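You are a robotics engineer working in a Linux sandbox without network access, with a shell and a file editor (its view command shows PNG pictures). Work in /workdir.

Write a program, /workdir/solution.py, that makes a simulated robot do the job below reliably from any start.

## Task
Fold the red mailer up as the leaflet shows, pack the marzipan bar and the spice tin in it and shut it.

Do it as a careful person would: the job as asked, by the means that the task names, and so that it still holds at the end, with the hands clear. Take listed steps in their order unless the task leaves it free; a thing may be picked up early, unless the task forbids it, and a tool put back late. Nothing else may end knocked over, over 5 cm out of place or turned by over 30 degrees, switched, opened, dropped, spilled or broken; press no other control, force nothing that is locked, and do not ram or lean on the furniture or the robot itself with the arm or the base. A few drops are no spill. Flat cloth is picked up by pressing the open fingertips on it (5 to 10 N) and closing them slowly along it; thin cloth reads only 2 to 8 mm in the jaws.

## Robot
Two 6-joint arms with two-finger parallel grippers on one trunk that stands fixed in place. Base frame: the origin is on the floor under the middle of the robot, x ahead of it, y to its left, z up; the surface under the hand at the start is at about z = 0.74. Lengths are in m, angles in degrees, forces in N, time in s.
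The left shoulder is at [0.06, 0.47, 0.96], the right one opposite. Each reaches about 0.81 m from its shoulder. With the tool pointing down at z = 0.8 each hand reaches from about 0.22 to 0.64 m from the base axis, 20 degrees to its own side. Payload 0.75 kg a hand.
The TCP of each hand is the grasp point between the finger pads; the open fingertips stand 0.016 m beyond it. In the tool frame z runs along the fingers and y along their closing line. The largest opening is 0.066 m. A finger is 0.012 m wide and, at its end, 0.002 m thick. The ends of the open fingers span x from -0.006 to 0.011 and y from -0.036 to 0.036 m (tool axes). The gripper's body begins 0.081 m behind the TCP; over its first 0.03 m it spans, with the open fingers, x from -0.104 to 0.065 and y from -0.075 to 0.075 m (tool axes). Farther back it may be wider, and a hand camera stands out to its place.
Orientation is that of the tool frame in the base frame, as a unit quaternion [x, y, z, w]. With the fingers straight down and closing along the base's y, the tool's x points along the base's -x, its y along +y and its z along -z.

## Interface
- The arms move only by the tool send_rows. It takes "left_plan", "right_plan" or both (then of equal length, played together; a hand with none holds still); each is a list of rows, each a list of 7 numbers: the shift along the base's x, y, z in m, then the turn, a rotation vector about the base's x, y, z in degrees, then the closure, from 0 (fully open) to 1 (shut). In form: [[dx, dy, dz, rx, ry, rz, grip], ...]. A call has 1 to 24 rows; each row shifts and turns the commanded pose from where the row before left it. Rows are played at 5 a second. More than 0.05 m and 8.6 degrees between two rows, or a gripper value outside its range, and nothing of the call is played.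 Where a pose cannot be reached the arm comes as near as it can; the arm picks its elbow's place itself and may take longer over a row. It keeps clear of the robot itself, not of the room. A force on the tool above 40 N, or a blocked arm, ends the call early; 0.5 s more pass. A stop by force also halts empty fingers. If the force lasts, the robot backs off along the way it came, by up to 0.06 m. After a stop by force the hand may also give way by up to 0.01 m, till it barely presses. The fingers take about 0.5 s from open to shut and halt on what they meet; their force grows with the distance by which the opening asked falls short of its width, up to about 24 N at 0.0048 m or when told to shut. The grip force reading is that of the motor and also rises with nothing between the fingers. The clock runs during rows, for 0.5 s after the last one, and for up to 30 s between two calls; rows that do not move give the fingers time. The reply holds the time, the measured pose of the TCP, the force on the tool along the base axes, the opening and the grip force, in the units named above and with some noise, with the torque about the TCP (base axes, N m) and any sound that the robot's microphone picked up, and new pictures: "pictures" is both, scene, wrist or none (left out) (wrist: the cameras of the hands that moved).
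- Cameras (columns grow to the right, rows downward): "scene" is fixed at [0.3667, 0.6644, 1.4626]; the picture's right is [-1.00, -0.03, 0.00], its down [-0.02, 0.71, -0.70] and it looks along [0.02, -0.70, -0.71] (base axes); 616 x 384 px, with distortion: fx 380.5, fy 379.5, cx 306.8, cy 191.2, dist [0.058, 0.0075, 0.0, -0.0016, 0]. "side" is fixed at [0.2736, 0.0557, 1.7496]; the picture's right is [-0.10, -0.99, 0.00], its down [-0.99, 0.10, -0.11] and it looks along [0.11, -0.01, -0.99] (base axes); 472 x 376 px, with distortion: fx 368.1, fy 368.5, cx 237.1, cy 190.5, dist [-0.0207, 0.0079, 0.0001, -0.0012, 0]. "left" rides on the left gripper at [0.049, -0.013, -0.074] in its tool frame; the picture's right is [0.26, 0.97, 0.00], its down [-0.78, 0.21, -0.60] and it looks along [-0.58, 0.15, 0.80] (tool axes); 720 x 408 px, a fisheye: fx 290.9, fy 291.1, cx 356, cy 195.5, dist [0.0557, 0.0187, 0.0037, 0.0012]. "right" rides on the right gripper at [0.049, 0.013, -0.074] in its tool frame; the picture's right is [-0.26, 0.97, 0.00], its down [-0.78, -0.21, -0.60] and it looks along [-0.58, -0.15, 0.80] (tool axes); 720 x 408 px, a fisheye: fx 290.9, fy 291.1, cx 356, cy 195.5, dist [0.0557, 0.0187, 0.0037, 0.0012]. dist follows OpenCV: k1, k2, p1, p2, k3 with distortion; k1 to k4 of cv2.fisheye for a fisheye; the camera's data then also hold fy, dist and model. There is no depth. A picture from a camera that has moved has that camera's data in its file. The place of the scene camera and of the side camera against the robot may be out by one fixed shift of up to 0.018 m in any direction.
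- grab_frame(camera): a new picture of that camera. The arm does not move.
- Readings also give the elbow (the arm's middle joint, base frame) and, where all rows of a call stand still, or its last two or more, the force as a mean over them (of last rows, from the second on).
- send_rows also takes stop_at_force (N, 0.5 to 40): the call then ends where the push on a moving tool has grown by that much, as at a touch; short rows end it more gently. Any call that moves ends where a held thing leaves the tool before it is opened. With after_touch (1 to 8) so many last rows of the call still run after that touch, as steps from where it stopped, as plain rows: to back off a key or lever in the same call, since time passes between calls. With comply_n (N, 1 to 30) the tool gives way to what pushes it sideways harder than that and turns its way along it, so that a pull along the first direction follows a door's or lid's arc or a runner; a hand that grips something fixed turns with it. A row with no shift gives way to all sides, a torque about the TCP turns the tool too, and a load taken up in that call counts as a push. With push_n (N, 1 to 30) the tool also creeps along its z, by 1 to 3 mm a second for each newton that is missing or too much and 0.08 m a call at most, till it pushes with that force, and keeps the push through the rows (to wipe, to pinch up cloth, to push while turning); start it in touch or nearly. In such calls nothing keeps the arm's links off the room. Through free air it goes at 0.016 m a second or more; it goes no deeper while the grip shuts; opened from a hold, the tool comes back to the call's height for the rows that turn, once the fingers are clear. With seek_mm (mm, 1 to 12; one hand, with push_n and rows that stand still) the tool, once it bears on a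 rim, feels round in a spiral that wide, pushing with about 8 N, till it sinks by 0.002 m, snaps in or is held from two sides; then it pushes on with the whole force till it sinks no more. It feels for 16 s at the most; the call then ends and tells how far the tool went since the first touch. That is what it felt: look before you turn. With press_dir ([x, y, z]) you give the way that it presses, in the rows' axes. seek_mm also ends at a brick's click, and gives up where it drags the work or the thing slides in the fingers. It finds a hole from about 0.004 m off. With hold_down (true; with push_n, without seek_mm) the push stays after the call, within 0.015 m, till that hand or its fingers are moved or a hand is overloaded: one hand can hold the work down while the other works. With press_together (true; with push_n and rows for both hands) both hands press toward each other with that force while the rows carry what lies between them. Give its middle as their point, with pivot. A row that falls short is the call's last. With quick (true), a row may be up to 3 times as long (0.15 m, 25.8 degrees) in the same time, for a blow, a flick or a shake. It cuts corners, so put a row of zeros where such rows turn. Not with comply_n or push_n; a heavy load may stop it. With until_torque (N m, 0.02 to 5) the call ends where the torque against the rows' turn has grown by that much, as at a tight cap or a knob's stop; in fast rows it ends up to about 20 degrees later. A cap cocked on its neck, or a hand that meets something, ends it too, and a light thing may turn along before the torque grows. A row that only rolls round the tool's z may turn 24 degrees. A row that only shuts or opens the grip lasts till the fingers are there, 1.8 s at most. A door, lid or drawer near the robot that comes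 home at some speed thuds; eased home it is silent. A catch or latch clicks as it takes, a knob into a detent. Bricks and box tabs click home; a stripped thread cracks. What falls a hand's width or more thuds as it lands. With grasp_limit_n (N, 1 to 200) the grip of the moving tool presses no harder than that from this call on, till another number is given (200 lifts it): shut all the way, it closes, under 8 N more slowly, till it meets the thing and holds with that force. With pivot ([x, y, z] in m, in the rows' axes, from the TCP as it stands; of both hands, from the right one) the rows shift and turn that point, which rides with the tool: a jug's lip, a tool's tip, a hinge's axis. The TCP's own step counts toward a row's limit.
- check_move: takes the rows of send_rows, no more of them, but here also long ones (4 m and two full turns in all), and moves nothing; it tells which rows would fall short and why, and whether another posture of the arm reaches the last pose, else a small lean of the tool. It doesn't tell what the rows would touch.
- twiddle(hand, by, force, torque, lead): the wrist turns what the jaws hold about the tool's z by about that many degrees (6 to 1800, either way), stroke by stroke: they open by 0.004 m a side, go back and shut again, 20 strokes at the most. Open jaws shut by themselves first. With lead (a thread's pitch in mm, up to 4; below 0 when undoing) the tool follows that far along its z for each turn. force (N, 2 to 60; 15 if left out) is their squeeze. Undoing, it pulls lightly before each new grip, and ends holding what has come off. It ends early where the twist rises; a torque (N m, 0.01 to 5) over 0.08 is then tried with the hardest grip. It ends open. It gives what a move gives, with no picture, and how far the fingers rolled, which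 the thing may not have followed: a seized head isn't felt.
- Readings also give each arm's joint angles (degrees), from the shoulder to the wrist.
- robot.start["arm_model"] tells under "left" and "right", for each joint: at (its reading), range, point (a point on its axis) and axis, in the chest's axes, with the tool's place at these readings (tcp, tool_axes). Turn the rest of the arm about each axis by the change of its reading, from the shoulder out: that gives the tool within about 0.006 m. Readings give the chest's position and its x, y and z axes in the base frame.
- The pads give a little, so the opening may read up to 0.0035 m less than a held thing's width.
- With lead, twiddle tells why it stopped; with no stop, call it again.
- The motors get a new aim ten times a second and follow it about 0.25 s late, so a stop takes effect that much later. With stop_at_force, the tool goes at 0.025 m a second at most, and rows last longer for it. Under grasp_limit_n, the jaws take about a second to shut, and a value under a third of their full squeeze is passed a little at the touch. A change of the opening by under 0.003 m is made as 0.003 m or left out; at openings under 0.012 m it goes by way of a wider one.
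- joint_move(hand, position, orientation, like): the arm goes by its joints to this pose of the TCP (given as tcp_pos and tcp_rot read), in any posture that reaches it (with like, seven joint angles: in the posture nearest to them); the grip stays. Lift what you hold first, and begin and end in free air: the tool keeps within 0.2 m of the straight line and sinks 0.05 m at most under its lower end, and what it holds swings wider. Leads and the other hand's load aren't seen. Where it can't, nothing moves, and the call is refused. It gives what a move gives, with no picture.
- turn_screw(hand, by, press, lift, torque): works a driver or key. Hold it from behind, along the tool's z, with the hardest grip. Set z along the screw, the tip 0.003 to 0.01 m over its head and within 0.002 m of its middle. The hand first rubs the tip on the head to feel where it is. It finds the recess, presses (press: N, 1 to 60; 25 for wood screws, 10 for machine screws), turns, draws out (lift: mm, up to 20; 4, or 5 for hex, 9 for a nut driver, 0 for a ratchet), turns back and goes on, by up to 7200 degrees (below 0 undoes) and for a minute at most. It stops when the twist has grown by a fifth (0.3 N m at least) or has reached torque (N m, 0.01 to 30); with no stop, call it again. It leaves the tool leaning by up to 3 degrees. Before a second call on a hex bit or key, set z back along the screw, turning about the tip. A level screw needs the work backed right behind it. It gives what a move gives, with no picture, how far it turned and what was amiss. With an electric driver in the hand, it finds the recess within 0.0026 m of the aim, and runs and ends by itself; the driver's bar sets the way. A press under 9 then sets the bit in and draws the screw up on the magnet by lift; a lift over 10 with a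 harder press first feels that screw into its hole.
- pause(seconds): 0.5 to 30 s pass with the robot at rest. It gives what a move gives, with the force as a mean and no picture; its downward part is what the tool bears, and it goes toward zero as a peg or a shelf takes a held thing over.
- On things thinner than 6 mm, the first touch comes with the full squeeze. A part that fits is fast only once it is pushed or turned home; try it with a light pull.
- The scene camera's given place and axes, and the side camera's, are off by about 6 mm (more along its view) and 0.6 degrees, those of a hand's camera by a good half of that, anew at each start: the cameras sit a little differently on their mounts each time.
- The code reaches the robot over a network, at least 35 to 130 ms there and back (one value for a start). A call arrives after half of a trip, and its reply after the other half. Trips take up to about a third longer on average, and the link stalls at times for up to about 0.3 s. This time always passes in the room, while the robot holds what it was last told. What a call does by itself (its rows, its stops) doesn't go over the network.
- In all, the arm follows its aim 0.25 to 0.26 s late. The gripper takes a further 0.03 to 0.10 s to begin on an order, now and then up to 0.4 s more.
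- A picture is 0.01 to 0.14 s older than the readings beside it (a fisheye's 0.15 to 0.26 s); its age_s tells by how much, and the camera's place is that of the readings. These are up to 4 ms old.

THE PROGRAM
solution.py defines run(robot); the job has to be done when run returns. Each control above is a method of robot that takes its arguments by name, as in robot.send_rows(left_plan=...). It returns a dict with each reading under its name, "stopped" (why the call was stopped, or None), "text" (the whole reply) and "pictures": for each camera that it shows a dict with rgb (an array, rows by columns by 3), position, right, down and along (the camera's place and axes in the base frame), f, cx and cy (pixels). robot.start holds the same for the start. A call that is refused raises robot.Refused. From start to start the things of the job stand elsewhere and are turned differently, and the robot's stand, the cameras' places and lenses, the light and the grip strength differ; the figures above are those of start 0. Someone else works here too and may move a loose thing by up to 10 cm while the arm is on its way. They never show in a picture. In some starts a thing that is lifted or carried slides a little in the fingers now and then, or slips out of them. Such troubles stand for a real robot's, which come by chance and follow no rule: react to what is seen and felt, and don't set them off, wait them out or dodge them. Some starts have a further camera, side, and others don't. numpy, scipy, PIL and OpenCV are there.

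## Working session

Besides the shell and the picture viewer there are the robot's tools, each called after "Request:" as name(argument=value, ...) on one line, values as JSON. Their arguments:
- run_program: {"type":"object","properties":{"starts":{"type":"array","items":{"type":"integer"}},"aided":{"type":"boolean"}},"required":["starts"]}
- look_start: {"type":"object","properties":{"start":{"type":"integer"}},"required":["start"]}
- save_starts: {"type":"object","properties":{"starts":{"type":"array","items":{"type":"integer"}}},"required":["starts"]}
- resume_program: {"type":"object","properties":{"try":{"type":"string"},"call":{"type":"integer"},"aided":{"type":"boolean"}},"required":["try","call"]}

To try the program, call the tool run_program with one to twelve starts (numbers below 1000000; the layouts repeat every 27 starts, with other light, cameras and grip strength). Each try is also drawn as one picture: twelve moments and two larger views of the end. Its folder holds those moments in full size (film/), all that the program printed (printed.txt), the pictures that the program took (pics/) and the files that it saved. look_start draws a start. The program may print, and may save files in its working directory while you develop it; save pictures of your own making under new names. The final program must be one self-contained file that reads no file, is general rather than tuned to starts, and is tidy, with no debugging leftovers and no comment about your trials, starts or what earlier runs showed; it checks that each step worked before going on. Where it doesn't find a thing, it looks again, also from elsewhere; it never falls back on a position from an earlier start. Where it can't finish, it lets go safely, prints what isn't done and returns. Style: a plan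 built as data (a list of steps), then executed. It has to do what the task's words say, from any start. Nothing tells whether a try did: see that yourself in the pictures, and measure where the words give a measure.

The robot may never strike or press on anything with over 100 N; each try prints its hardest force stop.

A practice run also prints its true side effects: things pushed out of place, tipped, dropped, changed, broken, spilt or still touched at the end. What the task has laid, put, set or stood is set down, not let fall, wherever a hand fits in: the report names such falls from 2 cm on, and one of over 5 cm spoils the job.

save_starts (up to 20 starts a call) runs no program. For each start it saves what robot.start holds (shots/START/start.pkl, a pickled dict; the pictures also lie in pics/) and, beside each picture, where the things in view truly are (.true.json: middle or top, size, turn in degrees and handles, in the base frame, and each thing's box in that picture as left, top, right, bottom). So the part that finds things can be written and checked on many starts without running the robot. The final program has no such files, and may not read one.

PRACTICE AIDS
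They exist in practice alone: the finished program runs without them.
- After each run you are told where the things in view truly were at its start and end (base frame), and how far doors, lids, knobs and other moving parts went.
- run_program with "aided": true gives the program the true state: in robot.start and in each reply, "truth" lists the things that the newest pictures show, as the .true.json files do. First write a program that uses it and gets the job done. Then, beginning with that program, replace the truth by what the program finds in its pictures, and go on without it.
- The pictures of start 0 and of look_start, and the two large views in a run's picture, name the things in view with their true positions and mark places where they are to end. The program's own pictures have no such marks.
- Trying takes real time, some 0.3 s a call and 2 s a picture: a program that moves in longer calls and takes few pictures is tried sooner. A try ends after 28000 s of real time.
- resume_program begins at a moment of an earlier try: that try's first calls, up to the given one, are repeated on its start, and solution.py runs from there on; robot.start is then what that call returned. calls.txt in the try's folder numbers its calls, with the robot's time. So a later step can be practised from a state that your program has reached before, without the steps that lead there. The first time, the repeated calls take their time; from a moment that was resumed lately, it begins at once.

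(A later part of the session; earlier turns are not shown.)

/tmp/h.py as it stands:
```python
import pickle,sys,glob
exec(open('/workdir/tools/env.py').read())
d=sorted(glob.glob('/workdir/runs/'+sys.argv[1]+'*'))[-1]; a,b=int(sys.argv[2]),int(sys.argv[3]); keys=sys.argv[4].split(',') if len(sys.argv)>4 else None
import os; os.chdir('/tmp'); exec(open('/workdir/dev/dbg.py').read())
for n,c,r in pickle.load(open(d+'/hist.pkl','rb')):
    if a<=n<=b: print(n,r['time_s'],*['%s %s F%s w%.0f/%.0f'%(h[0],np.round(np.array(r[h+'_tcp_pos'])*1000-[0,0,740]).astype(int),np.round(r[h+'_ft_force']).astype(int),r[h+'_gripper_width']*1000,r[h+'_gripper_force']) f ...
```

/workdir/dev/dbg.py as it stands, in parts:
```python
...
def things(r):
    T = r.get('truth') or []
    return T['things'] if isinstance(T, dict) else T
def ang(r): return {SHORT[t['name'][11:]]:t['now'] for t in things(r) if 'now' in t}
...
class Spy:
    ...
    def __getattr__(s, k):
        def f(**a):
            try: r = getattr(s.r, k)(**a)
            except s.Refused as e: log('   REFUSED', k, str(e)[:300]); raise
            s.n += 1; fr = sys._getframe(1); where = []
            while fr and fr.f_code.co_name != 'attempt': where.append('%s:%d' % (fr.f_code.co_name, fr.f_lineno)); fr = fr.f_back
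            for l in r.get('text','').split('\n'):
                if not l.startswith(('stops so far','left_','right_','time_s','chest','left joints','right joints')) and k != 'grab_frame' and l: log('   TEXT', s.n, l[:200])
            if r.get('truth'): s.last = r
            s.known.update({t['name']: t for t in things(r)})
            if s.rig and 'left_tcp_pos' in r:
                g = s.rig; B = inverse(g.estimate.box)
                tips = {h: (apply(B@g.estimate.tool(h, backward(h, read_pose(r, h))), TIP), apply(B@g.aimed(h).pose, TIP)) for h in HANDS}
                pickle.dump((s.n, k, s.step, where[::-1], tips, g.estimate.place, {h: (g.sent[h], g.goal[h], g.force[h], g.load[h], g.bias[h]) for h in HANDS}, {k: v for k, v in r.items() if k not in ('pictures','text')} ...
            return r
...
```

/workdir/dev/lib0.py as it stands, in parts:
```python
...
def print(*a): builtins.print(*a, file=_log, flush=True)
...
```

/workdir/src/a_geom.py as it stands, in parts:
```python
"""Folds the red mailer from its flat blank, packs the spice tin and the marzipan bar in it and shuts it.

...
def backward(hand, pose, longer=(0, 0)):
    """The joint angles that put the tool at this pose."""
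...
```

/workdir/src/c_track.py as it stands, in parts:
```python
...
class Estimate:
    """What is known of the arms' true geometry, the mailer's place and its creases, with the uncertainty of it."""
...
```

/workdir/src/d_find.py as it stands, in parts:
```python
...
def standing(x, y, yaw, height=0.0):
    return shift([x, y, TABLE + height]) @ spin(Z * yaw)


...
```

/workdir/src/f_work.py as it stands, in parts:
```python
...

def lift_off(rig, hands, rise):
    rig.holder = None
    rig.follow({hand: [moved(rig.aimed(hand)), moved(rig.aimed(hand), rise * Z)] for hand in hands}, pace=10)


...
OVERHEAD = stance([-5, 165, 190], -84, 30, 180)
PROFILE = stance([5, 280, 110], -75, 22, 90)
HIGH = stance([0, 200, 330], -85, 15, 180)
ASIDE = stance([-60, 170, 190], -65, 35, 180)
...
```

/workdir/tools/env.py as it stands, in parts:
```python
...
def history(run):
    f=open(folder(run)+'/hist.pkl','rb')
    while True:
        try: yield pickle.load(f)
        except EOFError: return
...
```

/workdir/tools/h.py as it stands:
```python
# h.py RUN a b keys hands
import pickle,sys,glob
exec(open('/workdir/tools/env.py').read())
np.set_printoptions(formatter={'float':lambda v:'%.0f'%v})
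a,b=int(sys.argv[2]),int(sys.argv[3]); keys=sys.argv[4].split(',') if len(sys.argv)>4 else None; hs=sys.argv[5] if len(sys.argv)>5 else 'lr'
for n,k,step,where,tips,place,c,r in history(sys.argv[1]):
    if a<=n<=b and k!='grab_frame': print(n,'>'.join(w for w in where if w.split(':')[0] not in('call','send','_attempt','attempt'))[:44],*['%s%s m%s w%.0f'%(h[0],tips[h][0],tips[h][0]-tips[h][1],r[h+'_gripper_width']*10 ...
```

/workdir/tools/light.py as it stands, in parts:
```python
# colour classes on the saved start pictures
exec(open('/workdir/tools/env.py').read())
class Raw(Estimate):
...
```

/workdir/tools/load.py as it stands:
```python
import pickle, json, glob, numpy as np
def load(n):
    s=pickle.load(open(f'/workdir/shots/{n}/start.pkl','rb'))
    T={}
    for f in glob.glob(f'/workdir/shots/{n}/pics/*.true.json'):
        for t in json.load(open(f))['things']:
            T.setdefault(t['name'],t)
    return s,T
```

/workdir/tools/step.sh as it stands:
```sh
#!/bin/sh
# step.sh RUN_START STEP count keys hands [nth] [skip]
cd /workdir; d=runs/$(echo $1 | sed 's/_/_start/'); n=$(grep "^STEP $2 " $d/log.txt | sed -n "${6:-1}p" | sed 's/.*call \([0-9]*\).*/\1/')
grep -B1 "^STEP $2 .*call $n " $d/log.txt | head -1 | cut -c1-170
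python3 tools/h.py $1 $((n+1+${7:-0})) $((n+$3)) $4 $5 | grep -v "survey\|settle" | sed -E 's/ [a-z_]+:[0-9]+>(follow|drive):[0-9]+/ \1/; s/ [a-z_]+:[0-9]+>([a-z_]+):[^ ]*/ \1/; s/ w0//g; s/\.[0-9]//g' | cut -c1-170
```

View /workdir/out/a.png

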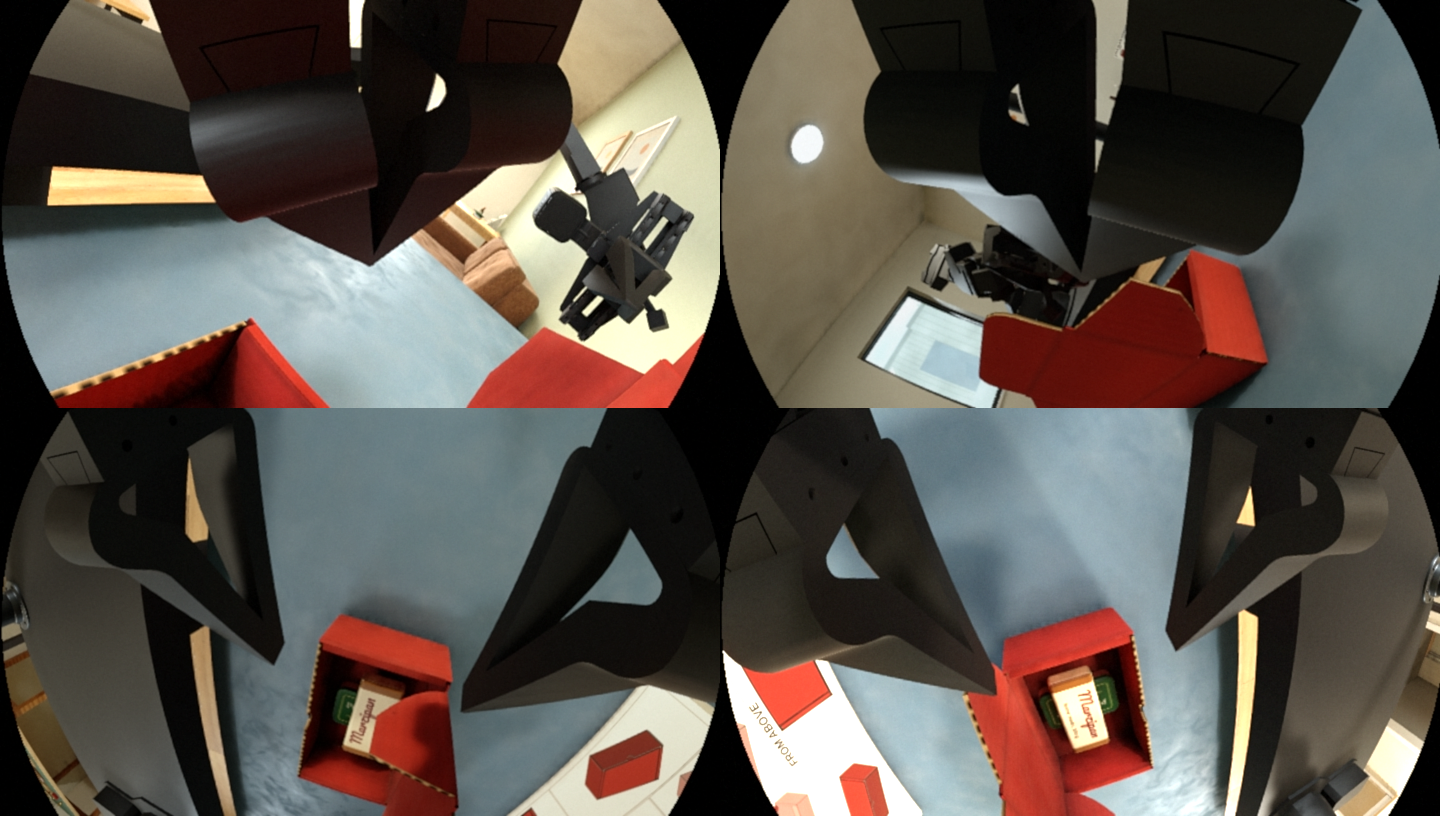

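```bash
cd /workdir; cat > tools/stuck.py <<'E'
exec(open('/workdir/tools/env.py').read())
from collections import defaultdict
S=defaultdict(list)
for d in sorted(sum((glob.glob('/workdir/runs/%s_start*'%r) for r in sys.argv[1:]),[])):
    if not os.path.exists(d+'/hist.pkl'): continue
    run=os.path.basename(d).replace('_start','_'); prev=None
    for n,k,step,where,tips,place,c,r in history(run):
        m=[t for t in things(r) if t['name']=='red mailer']
        if not m: continue
        cur=np.r_[np.array(m[0]['centre'])*1000,m[0]['tilt']]
        names=[w.split(':')[0] for w in where]
        if 'lift_off' in names and prev is not None:
            key=step+' '+'>'.join(w for w in where[:names.index('lift_off')] if not w.startswith('_'))
            key=step+' '+'>'.join(x for x in names[:names.index('lift_off')])
            S[key].append((run,n,*(cur-prev),cur[3]))
        prev=cur
for k,v in S.items():
    bad=[x for x in v if x[4]>1.5 or x[6]>1]
    print(k,len(v),['%s:%d dz%.0f t%.0f'%(x[0],x[1],x[4],x[6]) for x in bad][:8])
E
python3 tools/stuck.py 060 067; cat src/a_geom.py | sed -n 1,141p | grep -n "FINGER\|TIP" ; cat src/b_card.py; ls tools
```

```text
raise the back wall bring>drag 26 []
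raise the back wall raise_back>shift_hold 22 []
raise the back wall raise_back 24 []
fold the back wall up bring>drag 24 []
fold the back wall up fold_back>shift_hold 24 []
fold the back wall up fold_back 24 []
fold the front wall up fold_front>release 24 []
fold the right ears in bring>drag 35 []
fold the right ears in fold_ears>release 24 []
fold the left ears in fold_ears>release 24 []
lift the right side bring>drag 20 []
lift the right side lift_side>release 24 []
stand both walls upright stand_walls>release 24 []
roll the right side in and lock it roll_side 24 []
lift the left side lift_side>release 27 []
roll the left side in and lock it roll_side 24 []
fold the left wing in bring>drag 23 []
fold the left wing in fold_wing 25 []
fold the right wing in fold_wing 24 []
bend the tuck flap fold_tuck 24 ['067_1050:699 dz26 t15']
shut the lid shut_lid 23 []
bend the right side at its top bring>drag 4 []
lift the left side bring>drag 2 []
bend the left side at its top bring>drag 1 []
fold the left ears in bring>drag 1 []


# ---------------------------------------------------------------- the mailer's blank
# Its own axes: x from the floor's middle toward the lid, y to the left, z up from the table.

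CARD = 2.8
RIM = 66.3  # the height of a finished side wall
MOST_FACES = 14


def mirrored(half):
    return half + [(x, -y) for x, y in half[::-1]]


def describe_blank():
    """For each panel: its parent, its crease (a point, and the axis it folds up about) and its outline."""
    panels = {
        'floor': (None, None, None, mirrored([(-56.5, 98.3), (56.5, 98.3)])),
        'front': ('floor', (-56.5, 0), Y, mirrored([(-119.1, 94.5), (-56.5, 94.5)])),
        'back': ('floor', (56.5, 0), -Y, mirrored([(56.5, 94.5), (119.7, 94.5)])),
        'lid': ('back', (119.7, 0), -Y, mirrored([(119.7, 87.5), (229, 87.5)])),
        'tuck': ('lid', (229, 0), -Y,
                 mirrored([(229, 80), (268, 80), (275.3, 78.3), (281.2, 73.5), (284.6, 67), (285.6, 60)])),
    }
    ear = [(61, 95), (117.7, 95), (115.8, 121.2), (102.4, 145.6), (64.5, 145.6), (61, 142)]
    wing = [(122.7, 87), (129.8, 103.9), (144.8, 121.5), (171, 139.2), (204.7, 139.2), (222.5, 87)]
    for side, s in zip(HANDS, (1, -1)):
        for name, parent, crease, outline in (
                ('front ear', 'front', 95, [(-x, y) for x, y in ear]),
                ('back ear', 'back', 95, ear),
                ('outer', 'floor', 98.3, [(-58.2, 98.3), (58.2, 98.3), (58.2, 161.3), (-58.2, 161.3)]),
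                ('top', side + ' outer', 161.3, [(-54.2, 161.3), (54.2, 161.3), (54, 168), (-54, 168)]),
                ('inner', side + ' top', 168, [(-54, 168), (54, 168), (51.1, 228.1), (-51.1, 228.1)]),
                ('wing', 'lid', 87, wing)):
            panels[f'{side} {name}'] = (parent, (0, s * crease), s * X, [(x, s * y) for x, y in outline])
    return panels


def points_along(corners, spacing, offset=0.0):
    """Points along a polygon's sides, and the side that each lies on."""
    counts = np.maximum(np.linalg.norm(np.roll(corners, -1, 0) - corners, axis=1) // spacing, 1).astype(int)
    side = np.repeat(np.arange(len(corners)), counts)
    share = np.concatenate([(np.arange(count) + offset) / count for count in counts])[:, None]
    return corners[side] + share * (np.roll(corners, -1, 0) - corners)[side], side


class Panel:
    """A flat convex piece of the blank."""

    def __init__(self, name, parent, crease, axis, outline):
        self.parent, self.axis = parent, axis
        self.crease = crease and np.array([*crease, CARD / 2])
        self.corners = corners = np.array(outline, float)
        normals = unit((np.roll(corners, -1, 0) - corners)[:, ::-1] * [1, -1])
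        normals *= np.sign(((corners - corners.mean(0)) * normals).sum(1))[:, None]
        self.normals = np.resize(np.vstack([np.c_[normals, 0 * normals[:, 0]], Z, -Z]), (MOST_FACES, 3))
        self.limits = np.resize(np.r_[(corners * normals).sum(1), CARD, 0], MOST_FACES)
        middle = np.c_[corners, np.full(len(corners), CARD / 2)]
        self.shape = points_along(middle, 20)[0]
        rim, side = points_along(middle, 4, 0.5)
        notch = (name == 'front') & (rim[:, 0] < -119) & (abs(rim[:, 1]) < 12)
        tabs = (abs(rim[:, 1]) > 228) & (abs(abs(rim[:, 0]) - 30) < 12)
        self.rim, self.outward = rim[~notch & ~tabs], self.normals[side[~notch & ~tabs]]
        self.cut = None

    def holds(self, points):
        return (points @ self.normals.T < self.limits).all(1)


def make_panels():
    """The panels, each knowing which points of its rim are cut and which lie on a crease."""
    panels = {name: Panel(name, *data) for name, data in describe_blank().items()}
    for panel in panels.values():
        panel.cut = ~np.any([next_one.holds(panel.rim + panel.outward) for next_one in panels.values()], 0)
    return panels


PANELS = make_panels()
CREASES = list(PANELS)[1:]


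def fold_up(angles):
    """The pose of each panel, in the mailer's axes, at these crease angles."""
    poses = {'floor': np.eye(4)}
    for name in CREASES:
        panel = PANELS[name]
        poses[name] = poses[panel.parent] @ spin(panel.axis * angles.get(name, 0), panel.crease)
    return poses


def solids(poses):
    """The outward normals of the faces of the panels at these poses, and how far out along them the faces lie."""
    normals = np.array([PANELS[name].normals @ pose[:3, :3].T for name, pose in poses.items()])
    limits = [PANELS[name].limits + own @ pose[:3, 3] for own, (name, pose) in zip(normals, poses.items())]
    return normals, np.array(limits)


def first_hit(poses, origin, rays):
    """How far along each ray it meets the first panel, or infinity."""
    normals, limits = solids(poses)
    rate = normals @ rays.T
    reach = (limits - normals @ origin)[..., None] / np.where(abs(rate) < 1e-9, 1e-9, rate)
    enters, leaves = np.where(rate < -1e-9, reach, 0).max(1), np.where(rate < -1e-9, np.inf, reach).min(1)
    return np.where(enters < leaves, enters, np.inf).min(0)


def carried_by(crease):
    """The panels that move when this crease bends."""
    return [crease] + [name for child in CREASES if PANELS[child].parent == crease for name in carried_by(child)]


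def rolled(side, outer, knee):
    """The crease angles of a side, by that of its outer wall and the bend from there to its inner wall."""
    top = np.interp(knee, (0, 20, 45, 135, 150, 180), (0, 11, 33, 122, 115, 90))
    return {side + ' outer': outer, side + ' top': top, side + ' inner': knee - top}


def bend_of(angles, crease):
    """A crease's angle; a side's knee is the bend of the two creases along its top together."""
    if crease.endswith('knee'):
        return sum(angles[crease.replace('knee', part)] for part in ('top', 'inner'))
    return angles[crease]


def states_of(crease):
    """The angles that a crease may stand at; an outer wall stands for its whole side."""
    if crease.endswith('outer'):
        return [rolled(crease.split()[0], outer, knee) for outer in range(0, 97, 6) for knee in range(0, 181, 12)]
    least, most, step = {'front': (0, 106, 3), 'back': (0, 102, 2), 'lid': (-8, 100, 2), 'tuck': (-5, 115, 5),
                         'ear': (-24, 128, 4), 'wing': (-4, 128, 4)}[crease.split()[-1]]
    return [{crease: angle} for angle in range(least, most, step)]
check.py
common.py
d.sh
dry.py
dry2.py
env.py
f.py
h.py
items.py
lg.sh
light.py
load.py
mk.sh
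q.py
refit.py
s.py
st.py
state.py
step.sh
stuck.py
syn.py
t1.py
t2.py
t3.py
t4.py
t5.py
tips.py
v.sh
```

```bash
cd /workdir; grep -n "FINGER_END\|^TIP" src/*.py; cat tools/dry2.py | head -70; cat tools/tips.py | head -20
```

```text
src/c_track.py:5:FINGER_END = np.array([[10.62, 8.85, 4], [9.27, 0.08, 16], [-1.12, 0, 16], [-5.3, 1.11, 4]])
src/c_track.py:7:TIP = np.array([4.0, 0, 16])
src/c_track.py:84:        corners = (FINGER_END + Y * view.opening / 2) * [1, side, 1]
src/f_work.py:21:    return shift(Z * (height - apply(pose, FINGER_END[1:3])[:, 2].min())) @ pose
# dry run of the real skills: dry(func, args, box, angles)
exec(open('/workdir/tools/check.py').read())
_on=on; _last={}
def on(panel,point,angles):
    global _last
    _last={k:v for k,v in angles.items()} if len(angles)<8 else {}
    return _on(panel,point,angles)
_fold_up=fold_up
def fold_up(angles):
    global _last
    if sys._getframe(1).f_code.co_name=='at' and len(angles)<8: _last=dict(angles)
    return _fold_up(angles)
_moved=moved
class Dry(Rig):
    def __init__(s, box, angles):
        s.estimate=E=Estimate({}); E.put(box,1,1); s.ang=dict(angles); s.at={}; s.n=s.failures=0; s.load={h:np.zeros(3) for h in HANDS}; s.force=dict(s.load)
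        for k,v in angles.items(): E.expect(k,v,1)
        s.width={h:0 for h in HANDS}; s.moments=[]; s.bad={}; s.tags={}; s.holder=None; s.clicks=0; s.trail={h:[] for h in HANDS}; s.slide=None
        E.update=lambda *a:0; E.agreement=lambda *a:(99,0); s.box0=E.box
    def aim(s,hand,pose,opening=0,force=(0,0,0)):
        global _last
        a=Rig.aim(s,hand,pose,opening,force); a.folds={k.replace('left',hand):v for k,v in _last.items()}; _last={}; return a
    def aimed(s,h): return s.at[h]
    def tool(s,h): return s.at[h].pose if h in s.at else sided(h,tool_at([300,400,1000],-Z))
    def miss(s,h): return np.zeros(3)
    settle=learn=look=call=lambda *a,**k: None
    def swing(s,aims):
        s.q={h:backward(h,s.at[h].pose if h in s.at else aims[h].pose if h in aims else s.tool(h)) for h in HANDS}; s.opening={h:s.at[h].opening if h in s.at else 0 for h in HANDS}
        s.ang=s.estimate.angles
        qs={h:w for h,w in s.routes(aims).items() if h in s.at}
        for h,w in qs.items():
            b=(w[8]-(w[0]+w[-1])/2)[:3]
            if abs(b).max()>20 and getattr(s,'bows',0): print('   bow',s.n+1,h,b.round())
        for t in range(1,16) if qs else ():
            at=dict(s.at); at.update({h:Aim(forward(h,w[t])[0],aims[h].opening) for h,w in qs.items()})
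            for k,v in gaps(s.estimate.box,s.ang,at).items():
                if v<(-5 if k[0]=='hands' else 12) and k[0] in ['hands']+[h[0] for h in qs]: s.bad.setdefault('SWING %s:%s/%s'%(k[0],k[1][:4],short(k[2])),[]).append((s.n+1,v))
        s.follow({h:[Aim(a.pose,a.opening)] for h,a in aims.items()},swing=True)
    def grip(s,h,w,**k): a=s.at[h]; s.follow({h:[Aim(a.pose,w or getattr(s,'thick',0))]}); return s.width[h]
    def drive(s,paths,*a,**k): s.follow(paths,drive=True)
    def follow(s,paths,*a,**kw):
        box=s.estimate.box
        for i in range(max(map(len,paths.values()))):
            old={} if kw.get('swing') else dict(s.at)
            for h,p in paths.items():
                s.at[h]=p[min(i,len(p)-1)]
                for k,v in getattr(s.at[h],'folds',{}).items(): s.ang[k]=max(v,min(s.ang.get(k,0),s.rest.get(k.split()[-1],0))) if not kw.get('drive') else max(v,min(s.ang.get(k,0),s.rest.get(k.split()[-1],0)))
                if s.at[h].opening==0 and hasattr(s,'thick'): s.at[h]=Aim(s.at[h].pose,s.thick)
                s.width[h]=s.at[h].opening
            if s.slide is not None and kw.get('drive'):
                sh=min(1,(i+1)/4); box=standing(*s.estimate.place+(s.slide-s.estimate.place)*sh**np.array([.7,.7,1]))
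            s.n+=1; s.moments.append((box,dict(s.ang),dict(s.at)))
            tag='%d%s'%(s.n,''.join('/%d'%v for h in paths for v in getattr(s.at[h],'folds',{}).values()))
            for k,v in gaps(*s.moments[-1]).items():
                if s.only and k[2] not in('platform','leaflet',''): continue
                if v<(-1 if k[1][:3]=='tip' and k[2]=='table' else -9 if k[1][:3]=='tip' else -2 if k[1][:3]=='fin' else 6 if k[2] in('platform','leaflet') else -5 if k[0]=='hands' else 3): s.bad.setdefault('%s:%s/%s'%(k[0],k[1][:4],short(k[2])),[]).append((s.n,v))
            for h,pose in [(h,blend(old.get(h,a).pose@shift(TIP),a.pose@shift(TIP),t)@shift(-TIP)) for h,a in s.at.items() for t in (.2,.4,.6,.8,1)]:
                q=backward(h,pose); d=np.linalg.norm(pose[:3,3]-WRIST*pose[:3,2]-SHOULDER[h])
                for k,v,bad in (('reach',d,d>592),('bend',q[4],q[4]<12 or q[4]>120),('roll4',q[3],abs(q[3])>167),('roll6',q[5],abs(q[5])>167),('shoulder',q[1],q[1]>77)):
                    if bad: s.bad.setdefault(h[0]+':'+k,[]).append((s.n,v))
            s.tags[s.n]=tag
def tell(r,head=''):
    out=[]
    for k,v in r.bad.items():
        rows=sorted({n for n,_ in v}); runs=[[rows[0]]]
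        for n in rows[1:]:
            if n==runs[-1][-1]+1: runs[-1].append(n)
            else: runs.append([n])
        out.append('%s %.0f..%.0f @%s'%(k,min(x for _,x in v),max(x for _,x in v),','.join((r.tags[u[0]] if not r.only else str(u[0]))+('-%d'%u[-1] if len(u)>1 else '') for u in runs[:3])))
    if out or not r.only: print(head,' | '.join(out))
import sys,re,glob
for d in sorted(glob.glob('/workdir/runs/*'))[-int(sys.argv[1]):]:
    print(d); L=open(d+'/log.txt').read().split('\n')
    for i,l in enumerate(L):
        if l.startswith('    tip'):
            m=re.search(r'F \[.*',L[i-1]); print(re.sub(r'\s+',' ',l), m.group(0) if m else '')
        elif l[:2] not in ('l ','r '): print(l)
```

```bash
cd /workdir; python3 - <<'E'
exec(open('/workdir/tools/env.py').read())
np.set_printoptions(formatter={'float':lambda v:'%.1f'%v})
for d in sorted(glob.glob('/workdir/runs/060_start*')+glob.glob('/workdir/runs/067_start*')):
    run=os.path.basename(d).replace('_start','_'); out=[]
    for n,k,step,where,tips,place,c,r in history(run):
        names=[w.split(':')[0] for w in where]
        if k=='pause' and names[0] in('fold_tuck','shut_lid'):
            a=ang(r); out.append('%s tip%s F%s Lt%.0f'%(names[0][:4],tips['left'][0],np.array(r['left_ft_force']),a.get('Lt',0)))
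    print(run,*out)
E
```

```text
060_30 fold tip[-27.0 96.2 65.7] F[0.3 -0.3 17.1] Lt94 shut tip[-25.0 97.3 64.8] F[-0.7 0.5 16.5] Lt94
060_31 fold tip[-27.4 94.9 66.0] F[-1.7 1.3 18.9] Lt94 shut tip[-26.4 95.0 66.2] F[-1.2 0.8 18.3] Lt94
060_32 fold tip[-23.8 93.5 66.0] F[0.6 -1.3 16.9] Lt93 shut tip[-24.0 94.1 66.3] F[-0.7 0.2 18.5] Lt94
060_33 fold tip[-25.4 94.0 66.0] F[2.0 -1.9 16.3] Lt95 shut tip[-24.1 98.9 64.3] F[0.4 0.5 17.5] Lt94
060_34 fold tip[-25.2 94.7 66.5] F[2.9 -2.0 16.7] Lt93 shut tip[-25.4 93.4 66.5] F[-3.7 1.5 17.4] Lt94
060_35 fold tip[-25.5 94.6 65.7] F[-0.8 1.7 18.8] Lt93 shut tip[-24.7 96.4 65.1] F[2.7 -1.0 10.6] Lt93
060_36 fold tip[-24.6 97.5 64.8] F[-0.3 -0.2 16.5] Lt93 shut tip[-25.3 95.7 64.7] F[-0.6 2.1 14.6] Lt93
060_37 fold tip[-29.4 94.0 65.7] F[-1.1 0.7 19.4] Lt95 shut tip[-28.7 96.7 64.3] F[1.3 -1.2 18.9] Lt94
060_38 fold tip[-26.1 96.1 64.7] F[-1.1 0.3 15.6] Lt94 shut tip[-26.0 96.6 64.2] F[-3.4 0.8 15.3] Lt94
060_39 fold tip[-25.3 94.6 65.9] F[0.2 -0.4 17.5] Lt94 shut tip[-25.1 96.2 65.9] F[-1.7 1.0 18.4] Lt94
060_40 fold tip[-26.9 96.8 64.6] F[-2.8 2.3 17.1] Lt94 shut tip[-26.1 95.7 66.3] F[3.4 -4.0 12.0] Lt94
060_41 fold tip[-25.0 97.6 63.9] F[-1.3 0.3 14.8] Lt93 shut tip[-24.7 97.6 63.8] F[1.4 -1.3 13.3] Lt93
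067_1002 fold tip[-25.0 95.7 65.4] F[-1.0 -0.2 16.1] Lt94 shut tip[-25.4 94.7 65.6] F[-1.8 1.7 18.0] Lt94
067_1011 fold tip[-25.3 95.4 66.1] F[1.4 0.1 17.7] Lt94 shut tip[-25.9 96.6 64.9] F[-4.1 2.5 18.4] Lt94
067_1013 fold tip[-25.6 96.6 64.8] F[-2.2 0.9 16.2] Lt83 shut tip[-24.4 97.4 63.9] F[-2.7 1.7 15.8] Lt83
067_1018 fold tip[-26.5 94.2 66.0] F[0.3 -0.1 16.7] Lt85 shut tip[-25.6 95.4 65.8] F[-1.6 0.6 18.8] Lt85
067_1025 fold tip[-25.3 96.1 65.1] F[0.5 -0.1 17.9] Lt94 shut tip[-24.6 98.1 64.9] F[0.6 -0.1 12.8] Lt94
067_1041 fold tip[-26.1 96.6 64.8] F[0.3 0.4 17.7] Lt82 shut tip[-25.5 96.3 64.8] F[1.4 -0.6 17.2] Lt82
067_1042 fold tip[-25.8 95.2 65.5] F[-0.3 0.9 19.0] Lt95 shut tip[-24.8 97.0 64.3] F[-1.5 1.3 15.6] Lt94
067_1050 fold tip[-24.5 94.2 65.6] F[-0.1 -0.3 16.3] Lt95
067_1052 fold tip[-25.8 95.3 66.1] F[-0.4 0.7 17.9] Lt95 shut tip[-24.6 96.3 65.7] F[-1.6 1.1 18.4] Lt94
067_1064 fold tip[-26.9 96.6 64.2] F[-0.7 0.5 16.6] Lt94 shut tip[-25.6 96.9 64.2] F[-0.1 -0.3 14.8] Lt93
067_1068 fold tip[-25.2 95.7 65.4] F[-1.8 1.5 17.0] Lt85 shut tip[-26.1 95.4 64.8] F[1.5 0.6 17.7] Lt85
067_47 fold tip[-25.4 94.2 66.6] F[-0.7 -0.1 18.9] Lt81 shut tip[-26.7 94.9 66.5] F[2.7 -3.2 15.6] Lt81
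```

```bash
cd /workdir; grep -n "" runs/067_start1018/log.txt | sed -n 1,40p | cut -c1-200; cat src/h_pack.py
```

```text
1:STEP 0 find the blank call 0 t 0.0
2:  cal [(207, 6), (169, 2), (226, 2), (191, 2), (153, 5), (203, 1), (153, 11), (92, 0)] place [323.5 53.2 9.7] err [1.5 3.2 0.7] t0 
3:STEP 1 set the spice tin aside call 14 t 17.8
4:    item 16 spice [384.5 -363.8 11.7] err [4.5 3.2 2.6] 
5:    item 18 spice [384.3 -362.7 9.4] err [4.3 4.3 0.4] 
6:    item 23 spice [385.0 -362.7 9.4] err [5.0 4.3 0.4] 
7:   TEXT 26 stopped in row 9 (right hand): the held thing left the tool; the commanded pose is now the measured one
8:    renew 31 left [0.4 0.3 -0.0 1.1 0.3 -0.0] -> [0.4 0.2 0.0 0.7 0.3 0.1]
9:    renew 32 right [0.2 0.2 -0.0 0.2 -0.5 -0.5] -> [0.2 0.2 -0.1 0.0 -0.3 -0.3]
10:   TEXT 35 left hand out of reach, approached as far as the arm can: row 13 (row 13: the arm would meet the robot's body; short by 0.007 m and 5.0 degrees)
11:   REFUSED joint_move it found no way there; nothing moved
12:   TEXT 36 left hand out of reach, approached as far as the arm can: row 1 (row 1: the arm would meet the robot's body; short by 0.009 m and 8.0 degrees)
13:  AMISS ['the fingers have lost their hold', 'a move was cut short (it found no way there; nothing moved)']
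14:STEP 1 set the spice tin aside call 37 t 59.9
15:    renew 40 right [0.0 -0.6 1.3 -0.2 -1.1 1.5] -> [-0.1 -0.6 0.1 -0.2 -0.3 0.5]
16:    item 41 spice [368.0 -362.0 37.5] err [6.0 3.0 3.5] 
17:    item 43 spice [367.0 -361.5 35.2] err [5.0 3.5 1.2] 
18:    item 48 spice [367.0 -361.5 34.1] err [5.0 3.5 0.1] 
19:    held 52 w 52.5 [13.5 0.0 17.0] [0.0 3.7 0.0] err [4.6 5.6 0.7] 0
20:   TEXT 53 stopped in row 3 (right hand): the held thing left the tool; the commanded pose is now the measured one
21:    renew 57 left [0.1 0.1 -0.0 -0.2 0.4 -0.1] -> [0.1 0.0 -0.1 -0.2 0.2 0.2]
22:    renew 58 right [0.0 -0.1 0.1 -0.0 -0.2 -0.5] -> [0.1 -0.1 0.1 -0.0 -0.3 -0.5]
23:   TEXT 61 left hand out of reach, approached as far as the arm can: row 13 (row 13: the arm would meet the robot's body; short by 0.007 m and 5.0 degrees)
24:   REFUSED joint_move it found no way there; nothing moved
25:   TEXT 62 left hand out of reach, approached as far as the arm can: row 1 (row 1: the arm would meet the robot's body; short by 0.01 m and 8.0 degrees)
26:  AMISS ['the fingers have lost their hold', 'a move was cut short (it found no way there; nothing moved)']
27:STEP 1 set the spice tin aside call 63 t 101.4
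28:    renew 66 right [-0.0 -0.4 1.2 0.2 -1.3 1.9] -> [-0.1 -0.4 -0.0 0.1 -0.2 0.3]
29:    item 67 spice [297.0 -368.5 92.2] err [5.0 -0.5 3.2] 
30:    item 69 spice [297.7 -364.3 88.9] err [5.7 3.7 -0.1] 
31:    item 73 spice [297.0 -364.3 90.3] err [5.0 3.7 1.4] 
32:    held 78 w 52.5 [0.0 0.0 5.0] [0.0 0.0 0.0] err [4.4 4.3 -0.3] 0
33:    item 83 spice [300.7 -376.5 88.8] err [5.7 3.5 -0.1] 
34:STEP 2 set the marzipan bar aside call 83 t 129.8
35:    renew 86 left [-1.2 4.1 -12.2 -4.7 9.0 36.5] -> [-0.2 -0.2 -0.7 -0.2 -0.1 0.4]
36:    item 87 marzi [379.5 385.0 -20.2] err [0.5 6.0 -2.2] 
37:    item 89 marzi [377.7 381.5 -16.9] err [-1.3 2.5 1.2] 
38:    item 93 marzi [376.3 381.5 -16.9] err [-2.7 2.5 1.2] 
39:    held 100 w 44.8 [4.5 0.0 3.5] [0.0 0.0 0.0] err [0.1 2.5 -0.8] 1
40:    item 105 marzi [298.0 376.5 90.0] err [-1.0 2.5 1.0] 


# ---------------------------------------------------------------- packing

def grasp_of(lean):
    """The tool's pose in an item's axes, leaning so far along its length."""
    return spin(-Y * lean, 5 * Z) @ tool_at(5 * Z, -Z, X)


def strain(rig, hand, poses):
    """By how much a hand, at these poses, is short of room around it and in its joints."""
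    q = np.array([rig.estimate.joints(hand, pose) for pose in poses])
    panels, others = solids(rig.estimate.placed()), hand_balls(rig.tool(other(hand)), FULL_OPENING)
    room = np.array([room_around(hand_balls(pose, FULL_OPENING), others, panels)[1:] for pose in poses])
    short = np.c_[15 - room, abs(q[:, [3, 5]]) - 155, q[:, 4] - 112, 28 - q[:, 2]].clip(0).max(0)
    turns = abs(np.diff(q[:, 5]))
    return short.sum() + turns.sum() / 60 + 100 * (turns.max() > 120)


def locate(rig, item):
    """The x, y and yaw of an item, looked for from one place after another."""
    views = []
    for x, y in ((360, 330), (360, 450), (340, 210), (480, 330), (330, 90)):
        rig.swing({item.hand: aim_in(np.eye(4), item.hand, tool_at([x, y, 1000], -Z, Y), FULL_OPENING)})
        views = views[-1:] + [rig.look(item.hand)]
        place = find_item(rig.estimate, views, item)
        if place is not None:
            return place
    raise Trouble(f'the {item.name} is not to be seen')


def holds(rig, item):
    return abs(rig.width[item.hand] - item.size[1]) < 5


def take_up(rig, item, place, leans, way):
    """Homes in on an item and grips it in the way that suits its poses on the way; gives the grasp and those poses."""
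    hand = item.hand

    def at(height):
        return Aim(standing(*place, height) @ grasp, FULL_OPENING)

    def cost(choice):
        return strain(rig, hand, [pose @ grasp_of(choice[1]) for pose in way(choice[0])]) + abs(choice[1]) / 8

    for _ in range(5):
        place, lean = min(((place + turn * Z, lean) for turn in range(-360, 361, 180) for lean in leans), key=cost)
        grasp = grasp_of(lean)
        rig.swing({hand: at(75)})
        for height, lower in ((75, 26), (26, 0)):
            seen = find_item(rig.estimate, [rig.look(hand)], item)
            if seen is None:
                raise Trouble(f'the {item.name} is not where it was')
            seen[2] += 180 * round((place[2] - seen[2]) / 180)
            if np.linalg.norm(seen - place) > 14:
                rig.follow({hand: [at(75)]}, pace=12)
                place = seen
                break
            place = seen
            rig.follow({hand: [at(height), at(lower)]}, pace=9)
            rig.settle([hand] if lower else [])
        else:
            rig.grip(hand, 0, grasp_limit_n=item.squeeze)
            if holds(rig, item):
                return grasp, way(place)
            raise Trouble(f'the fingers have not found the {item.name}')
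    raise Trouble(f'the {item.name} does not keep still')


def carry(rig, item, grasp, poses, pace):
    """Takes a held item through these poses; a hand that loses it is to leave straight upward."""
    hand = item.hand
    try:
        rig.follow({hand: [Aim(pose @ grasp, 0) for pose in poses]}, pace=pace)
        if not holds(rig, item):
            raise Trouble(f'the {item.name} has slipped out')
    except Trouble:
        if not holds(rig, item):
            rig.relax()
            rig.follow({hand: [above(Aim(rig.tool(hand), 0), 50)]}, pace=10)
            rig.trail[hand] = []
        raise


def set_down(rig, item, grasp, pose, opening):
    """Lowers a held item to this pose, allowing for any slide in the fingers, and lets go."""
    hand = item.hand
    rig.settle([hand])
    slid = apply(find_held(rig.estimate, *confirm(rig, [hand]), item, grasp), TIP) - apply(grasp, TIP)
    grasp = shift(slid) @ grasp
    carry(rig, item, grasp, [shift(8 * Z) @ pose, pose], 4)
    rig.follow({hand: [moved(rig.aimed(hand), force=-1.5 * Z)]})
    rig.grip(hand, opening, grasp_limit_n=200)
    rig.follow({hand: [above(rig.aimed(hand), 90)]}, pace=12)
    rig.trail[hand] = []


def park(rig, item):
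    """Sets an item aside, clear of where the hands will work."""
    goal = np.array([300, 375 * item.side, 90 * item.side])

    def way(place):
        return [standing(*place)] + [standing(*between, 14) for between in np.linspace(place, goal, 6)]

    grasp, poses = take_up(rig, item, locate(rig, item), (0, 15, -15, 28, -28), way)
    carry(rig, item, grasp, poses[1:], 10)
    set_down(rig, item, grasp, standing(*goal), FULL_OPENING)
    place = find_item(rig.estimate, [rig.look(item.hand)], item)
    if place is None or np.hypot(*(place - goal)[:2]) > 40:
        raise Trouble(f'the {item.name} has not been set aside')


def pack(rig, item):
    """Lays an item in the middle of the mailer; the hand leans away from the lid and goes round its wing."""
    box, turn = rig.estimate.box, rig.estimate.place[2]
    clear = min(-25, -55 * sin(rig.estimate.angles[item.hand + ' wing']))

    def in_box(rise, x=0, y=0):
        height = item.height + rise + item.size[1] / 2 * sin(item.tilt)
        return box @ shift([item.x + x, y, height]) @ spin(-Y * item.tilt, 5 * Z) @ spin(Z * item.yaw)

    def way(place):
        near = [*apply(box, [clear, 170 * item.side, 0])[:2], turn + item.yaw]
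        return ([standing(*place)] + [standing(*between, 105) for between in np.linspace(place, near, 5)]
                + [in_box(100 - item.height, x, y * item.side) for x, y in ((clear, 130), (clear + 12, 20), (-8, 0))])

    def corners(place):
        return apply(inverse(box) @ standing(*place), item.corners)[:, :2]

    rig.swing({other(item.hand): rig.aim(other(item.hand), stance([-60, 260, 150], -90, 60), FULL_OPENING)})
    place = locate(rig, item)
    if (abs(corners(place).mean(0)) > [60, 100]).any():
        grasp, poses = take_up(rig, item, place, [item.lean], way)
        carry(rig, item, grasp, poses[1:] + [in_box(18)], 12)
        set_down(rig, item, grasp, in_box(0), min(FULL_OPENING, item.size[1] + 12))
    views = approach(rig, {item.hand: above(Aim(in_box(0) @ grasp_of(item.lean), FULL_OPENING), 90)})
    place = find_item(rig.estimate, views, item, item.height)
    if place is None or (abs(corners(place) - [3, 0]) > [56, 82]).any():
        raise Trouble(f'the {item.name} does not lie in the mailer')
```

```bash
cd /workdir; awk '/STEP 17/,/STEP 18/' runs/067_start1052/log.txt | cut -c1-170; tools/step.sh 067_1052 17 42 Lw,lid,B lr
```

```text
STEP 17 fold the left wing in call 616 t 1156.9
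  survey 631 place [403.9 0.4 -1.5] err [-2.1 -5.6 -0.5] t0 B=90/? Li=91/98
    renew 635 right [-0.4 -0.0 -0.8 -2.7 1.1 2.7] -> [-0.4 0.0 -0.7 -0.8 0.6 0.5]
  survey 669 place [377.6 10.1 23.8] err [-1.4 -3.9 -0.2] t0 lid=-1/? Lw=17/16
  AMISS ['the left wing stands at 17 degrees']
STEP 17 fold the left wing in call 669 t 1260.9
  survey 687 place [412.8 -1.4 1.9] err [-1.2 -5.4 -1.1] t0 B=91/?
  survey 716 place [413.8 -1.0 1.7] err [-0.2 -6.0 -1.3] t0 lid=-2/? Lt=86/95 Lw=91/91
STEP 18 fold the right wing in call 716 t 1352.8
  survey 616 place [422.1 -2.8 0.7] err [-1.9 -5.8 -0.3] t0 B=90/? Li=91/99
617 drag l[-21 105 128] m[-21 10 21] r[2 -126 130] m[2 -31 24] (424,3,741 y1 t0) Lw=14
618 drag l[-0 94 107] m[-0 -1 0] r[2 -96 107] m[2 -1 1] (424,3,741 y1 t0) Lw=14
621 drag l[1 95 66] m[1 0 -0] r[-1 -96 65] m[-1 -1 -1] (424,3,741 y1 t0) Lw=14
622 drag l[-12 97 67] m[-3 -0 1] r[-17 -94 65] m[-4 -1 -2] (410,4,741 y0 t0) Lw=14
623 drag l[-15 97 67] m[-1 -1 0] r[-24 -92 65] m[-1 -1 -1] (406,6,741 y-1 t0) Lw=14
624 drag l[-15 97 67] m[-1 -1 0] r[-24 -92 65] m[-1 -0 -1] (406,6,741 y-1 t0) Lw=14
625 drag l[1 93 106] m[1 -2 -1] r[1 -95 106] m[1 -0 -0] (406,6,741 y-1 t0) Lw=14
632 approach l[69 239 147] m[-36 47 -40] r[-104 -75 120] m[-74 -173 -8] (406,6,741 y-1 t0) Lw=14 lid=-1
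633 approach l[104 201 179] m[-1 10 -7] r[-90 78 133] m[-60 -20 5] (406,6,741 y-1 t0) Lw=14 lid=-1 B=89
634 approach l[106 193 186] m[2 2 -0] r[-26 96 129] m[4 -2 2] (406,6,741 y-1 t0) Lw=14 lid=-1 B=89
635 approach l[106 193 186] m[2 2 -0] r[-25 98 131] m[5 -0 3] (406,6,741 y-1 t0) Lw=14 lid=-1 B=89
638 hold l[106 193 186] m[2 1 -0] r[-34 95 65] m[-4 -3 -2] (406,6,741 y-1 t0) Lw=14 lid=-1 B=89
639 follow l[83 127 128] m[-1 -0 1] r[-34 95 65] m[-4 -3 -2] (406,6,741 y-1 t0) Lw=14 lid=-1 B=89
640 drive l[64 128 127] m[-1 1 -1] r[-34 95 65] m[-4 -3 -2] (406,6,741 y-1 t0) Lw=14 lid=-1 B=89
641 drive l[55 127 129] m[1 0 0] r[-37 89 49] m[-7 -9 -18] (405,8,744 y-1 t2) Lw=14 lid=-0 B=89
642 drive l[38 127 127] m[1 2 1] r[-38 88 44] m[-8 -10 -23] (405,8,748 y-1 t7) Lw=17 lid=0 B=89
643 drive l[31 126 127] m[-0 1 2] r[-39 87 42] m[-9 -11 -25] (404,8,751 y-1 t10) Lw=19 lid=0 B=90
644 drive l[17 113 121] m[2 1 -1] r[-49 90 38] m[-19 -8 -29] (385,11,741 y10 t0) Lw=18 lid=2 B=90
645 drive l[16 99 126] m[2 4 0] r[-48 89 37] m[-18 -9 -30] (384,10,741 y12 t0) Lw=16 lid=4 B=90
646 drive l[18 95 126] m[4 5 -0] r[-47 88 37] m[-17 -10 -31] (385,10,744 y11 t2) Lw=16 lid=5 B=91
647 drive l[33 87 128] m[11 12 -2] r[-38 84 37] m[-8 -14 -30] (391,4,745 y8 t2) Lw=21 lid=2 B=91
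648 drive l[37 85 129] m[12 15 -2] r[-35 82 38] m[-5 -16 -30] (393,3,746 y7 t2) Lw=25 lid=1 B=91
649 drive l[27 50 132] m[-10 -9 1] r[-61 95 37] m[-31 -3 -30] (367,16,741 y20 t0) Lw=16 lid=1 B=91
650 drive l[44 48 132] m[-2 -4 1] r[-63 93 35] m[-33 -5 -33] (367,16,741 y20 t0) Lw=16 lid=1 B=91
651 drive l[46 52 130] m[1 0 -1] r[-54 87 33] m[-24 -11 -34] (372,14,741 y22 t0) Lw=16 lid=1 B=91
652 fold_wing:1597 l[46 53 128] m[0 1 -3] r[-53 87 33] m[-23 -11 -35] (373,14,741 y22 t0) Lw=16 lid=1 B=90
653 follow l[21 161 154] m[2 0 -1] r[-51 86 32] m[-21 -12 -35] (374,13,741 y23 t0) Lw=16 lid=1 B=90
654 lift_off l[20 161 154] m[1 0 -1] r[-29 95 115] m[1 -3 -2] (379,14,741 y25 t0) Lw=16 lid=-0 B=90
```

```bash
cd /workdir; grep -h "robot's body\|out of reach" runs/05[5-9]_start*/log.txt runs/06*_start*/log.txt | cut -c1-170 | sed -E 's/TEXT [0-9]+//' | sort | uniq -c | sort -rn | head; python3 - <<'E'
exec(open('/workdir/tools/env.py').read())
np.set_printoptions(formatter={'float':lambda v:'%.0f'%v})
for n,k,step,where,tips,place,c,r in history('067_1018'):
    if 33<=n<=36: print(n,k,np.array(r['left_joint angles']),np.array(r['left_tcp_pos'])*1000,np.array(r['left_elbow'])*1000,c['left'][1])
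E=Estimate({})
for pl in ((335,53,9.7),(345,0,6),(335,0,0),(335,70,0),(335,70,16),(335,-70,16),(335,0,16),(345,0,16),(345,30,6),(360,40,6),(360,70,16),(380,70,16),(413,0,0)):
    print(pl,*[backward('left',standing(*pl)@L) for L in (OVERHEAD,PROFILE,HIGH,ASIDE)])
print('holder stats')
for d in sorted(glob.glob('/workdir/runs/060_start*')+glob.glob('/workdir/runs/067_start*')):
    run=os.path.basename(d).replace('_start','_'); out=[]
    for n,k,step,where,tips,place,c,r in history(run):
        names=[w.split(':')[0] for w in where]
        if names[0]=='fold_wing' and ('hold' in names or k=='pause'):
            h='right' if 'left' in step else 'left'; t=tips[h][0]; out.append('%s%.0f,%.1f,%.1f'%('| ' if k!='pause' else '> ',t[0],abs(t[1]),t[2]))
    print(run,*out)
E
```

```text
      2     left hand out of reach, approached as far as the arm can: row 13 (row 13: the arm would meet the robot's body; short by 0.007 m and 5.0 degrees)
      1   AMISS ["a move was cut short (stopped (left hand): the arm was blocked (hand on the robot's body); the commanded pose is now the measured one)"]
      1     stopped (left hand): the arm was blocked (hand on the robot's body); the commanded pose is now the measured one
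      1     left hand out of reach, approached as far as the arm can: row 6 (row 6: the arm would meet the robot's body; short by 0.012 m and 0.0 degrees)
      1     left hand out of reach, approached as far as the arm can: row 18 (row 18: the arm would meet the robot's body; short by 0.007 m and 1.0 degrees)
      1     left hand out of reach, approached as far as the arm can: row 1 (row 1: the arm would meet the robot's body; short by 0.012 m and 2.0 degrees)
      1     left hand out of reach, approached as far as the arm can: row 1 (row 1: the arm would meet the robot's body; short by 0.01 m and 8.0 degrees)
      1     left hand out of reach, approached as far as the arm can: row 1 (row 1: the arm would meet the robot's body; short by 0.009 m and 8.0 degrees)
35 send_rows [-2 2 0 159 97 60 72] [286 308 884] [131 473 1257] [15 29 150 -98 68 -89]
36 send_rows [-2 2 0 159 97 60 72] [286 308 884] [131 473 1257] [15 29 150 -98 68 -89]
(335, 53, 9.7) [-21 3 138 -97 44 -47] [15 28 151 -99 68 -92] [-5 -15 132 -85 66 -67] [-53 -15 148 -166 8 -13]
(345, 0, 6) [-29 11 128 -98 42 -49] [-2 29 144 -110 65 -97] [-16 -6 124 -89 59 -66] [-53 -3 139 -155 12 -21]
(335, 0, 0) [-25 14 124 -90 48 -51] [1 31 136 -99 65 -104] [-13 0 119 -85 67 -65] [-45 -2 138 -118 19 -49]
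(335, 70, 0) [-11 11 128 -80 57 -48] [18 31 134 -81 69 -106] [2 -1 120 -78 80 -63] [-26 -11 146 -94 31 -61]
(335, 70, 16) [-24 -4 145 -105 39 -46] [23 29 159 -102 69 -81] [-5 -26 138 -85 61 -73] [-66 -18 150 113 15 57]
(335, -70, 16) [-53 11 127 -144 22 -27] [-46 28 153 -167 69 -90] [-46 -11 128 -116 24 -55] [-78 9 125 103 24 57]
(335, 0, 16) [-42 3 138 -126 28 -36] [-17 29 160 -140 75 -84] [-30 -20 135 -97 38 -69] [-74 -3 138 111 22 53]
(345, 0, 16) [-40 4 136 -123 29 -38] [-16 29 158 -138 73 -85] [-28 -18 134 -97 40 -68] [-71 -2 138 115 20 51]
(345, 30, 6) [-22 9 131 -94 46 -49] [7 29 144 -100 66 -98] [-9 -7 125 -85 66 -65] [-47 -8 143 -134 14 -39]
(360, 40, 6) [-19 10 129 -91 48 -49] [10 30 140 -97 66 -101] [-6 -4 123 -84 68 -65] [-41 -7 142 -121 17 -48]
(360, 70, 16) [-21 0 140 -102 41 -46] [18 28 155 -104 69 -87] [-4 -19 134 -86 61 -69] [-57 -15 148 142 10 33]
(380, 70, 16) [-19 4 137 -100 42 -47] [16 28 151 -105 68 -91] [-4 -15 131 -87 62 -68] [-50 -12 146 173 9 6]
(413, 0, 0) [-20 25 108 -82 52 -57] [0 37 120 -94 64 -116] [-10 14 103 -83 70 -67] [-32 8 126 -101 27 -58]
holder stats
060_30 | -34,97.6,66.3 > -34,97.3,66.0 | -32,96.7,66.3 > -33,96.3,66.0
060_31 | -31,97.6,66.4 > -32,97.5,66.2 | -35,98.0,67.5 > -35,98.1,67.0
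060_32 | -32,97.9,65.7 > -32,97.3,65.2 | -31,98.5,66.7 > -31,98.2,66.8
060_33 | -30,97.0,66.0 > -31,96.4,65.5 | -30,95.7,65.3 > -29,95.5,65.1
060_34 | -29,97.7,67.1 > -30,97.5,67.0 | -32,98.6,67.4 > -32,98.6,67.3
060_35 | -33,97.0,65.7 > -34,96.8,65.8 | -31,96.6,65.3 > -31,96.5,65.3
060_36 | -32,97.2,66.1 > -32,96.9,66.0 | -30,97.1,66.3 > -31,97.2,66.3
060_37 | -31,96.8,65.4 > -31,97.2,65.4 | -35,97.6,66.6 > -35,97.7,66.6
060_38 | -34,97.8,66.3 > -35,98.5,66.7 | -31,94.4,63.6 > -32,94.0,62.8
060_39 | -31,98.2,66.8 > -32,97.6,66.2 | -33,97.6,67.0 > -34,98.1,66.6
060_40 | -32,97.5,65.5 > -33,97.9,65.2 | -30,94.5,64.4 > -31,94.5,64.0
060_41 | -30,96.5,66.4 > -30,96.0,66.4 | -31,96.9,65.4 > -32,97.0,64.9
067_1002 | -32,98.1,66.5 > -32,97.5,66.2 | -32,97.3,66.1 > -32,97.7,66.0
067_1011 | -32,97.9,65.7 > -32,98.4,65.9 | -31,96.7,66.3 > -32,96.4,66.2
067_1013 | -32,97.4,66.5 > -32,97.9,66.3 | -31,95.5,65.7 > -31,95.9,65.5
067_1018 | -26,98.3,66.8 > -26,98.2,66.4 | -33,98.9,66.2 > -33,98.1,66.0
067_1025 | -30,98.3,67.4 > -33,98.4,67.5 | -31,97.3,66.6 > -31,97.2,66.5
067_1041 | -29,98.0,66.7 > -30,98.3,67.0 | -31,96.7,66.0 > -31,95.9,65.4
067_1042 | -31,97.0,66.4 > -32,97.2,66.3 | -29,96.9,65.1 > -31,96.0,63.6
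067_1050 | -29,95.4,65.5 > -29,96.5,65.4 | -29,97.7,67.1 > -31,98.3,67.1
067_1052 | -34,94.8,65.2 > -53,87.1,32.7 | -32,96.3,66.6 > -31,97.1,66.6 | -30,95.4,65.9 > -30,94.2,64.4
067_1064 | -32,98.4,66.5 > -32,97.9,66.3 | -30,95.6,64.1 > -31,94.9,62.8
067_1068 | -30,98.2,66.6 > -30,98.7,66.5 | -31,96.2,65.5 > -31,96.1,65.1
067_47 | -31,99.5,67.5 > -31,100.1,67.6 | -30,97.0,66.8 > -30,96.8,66.5
```

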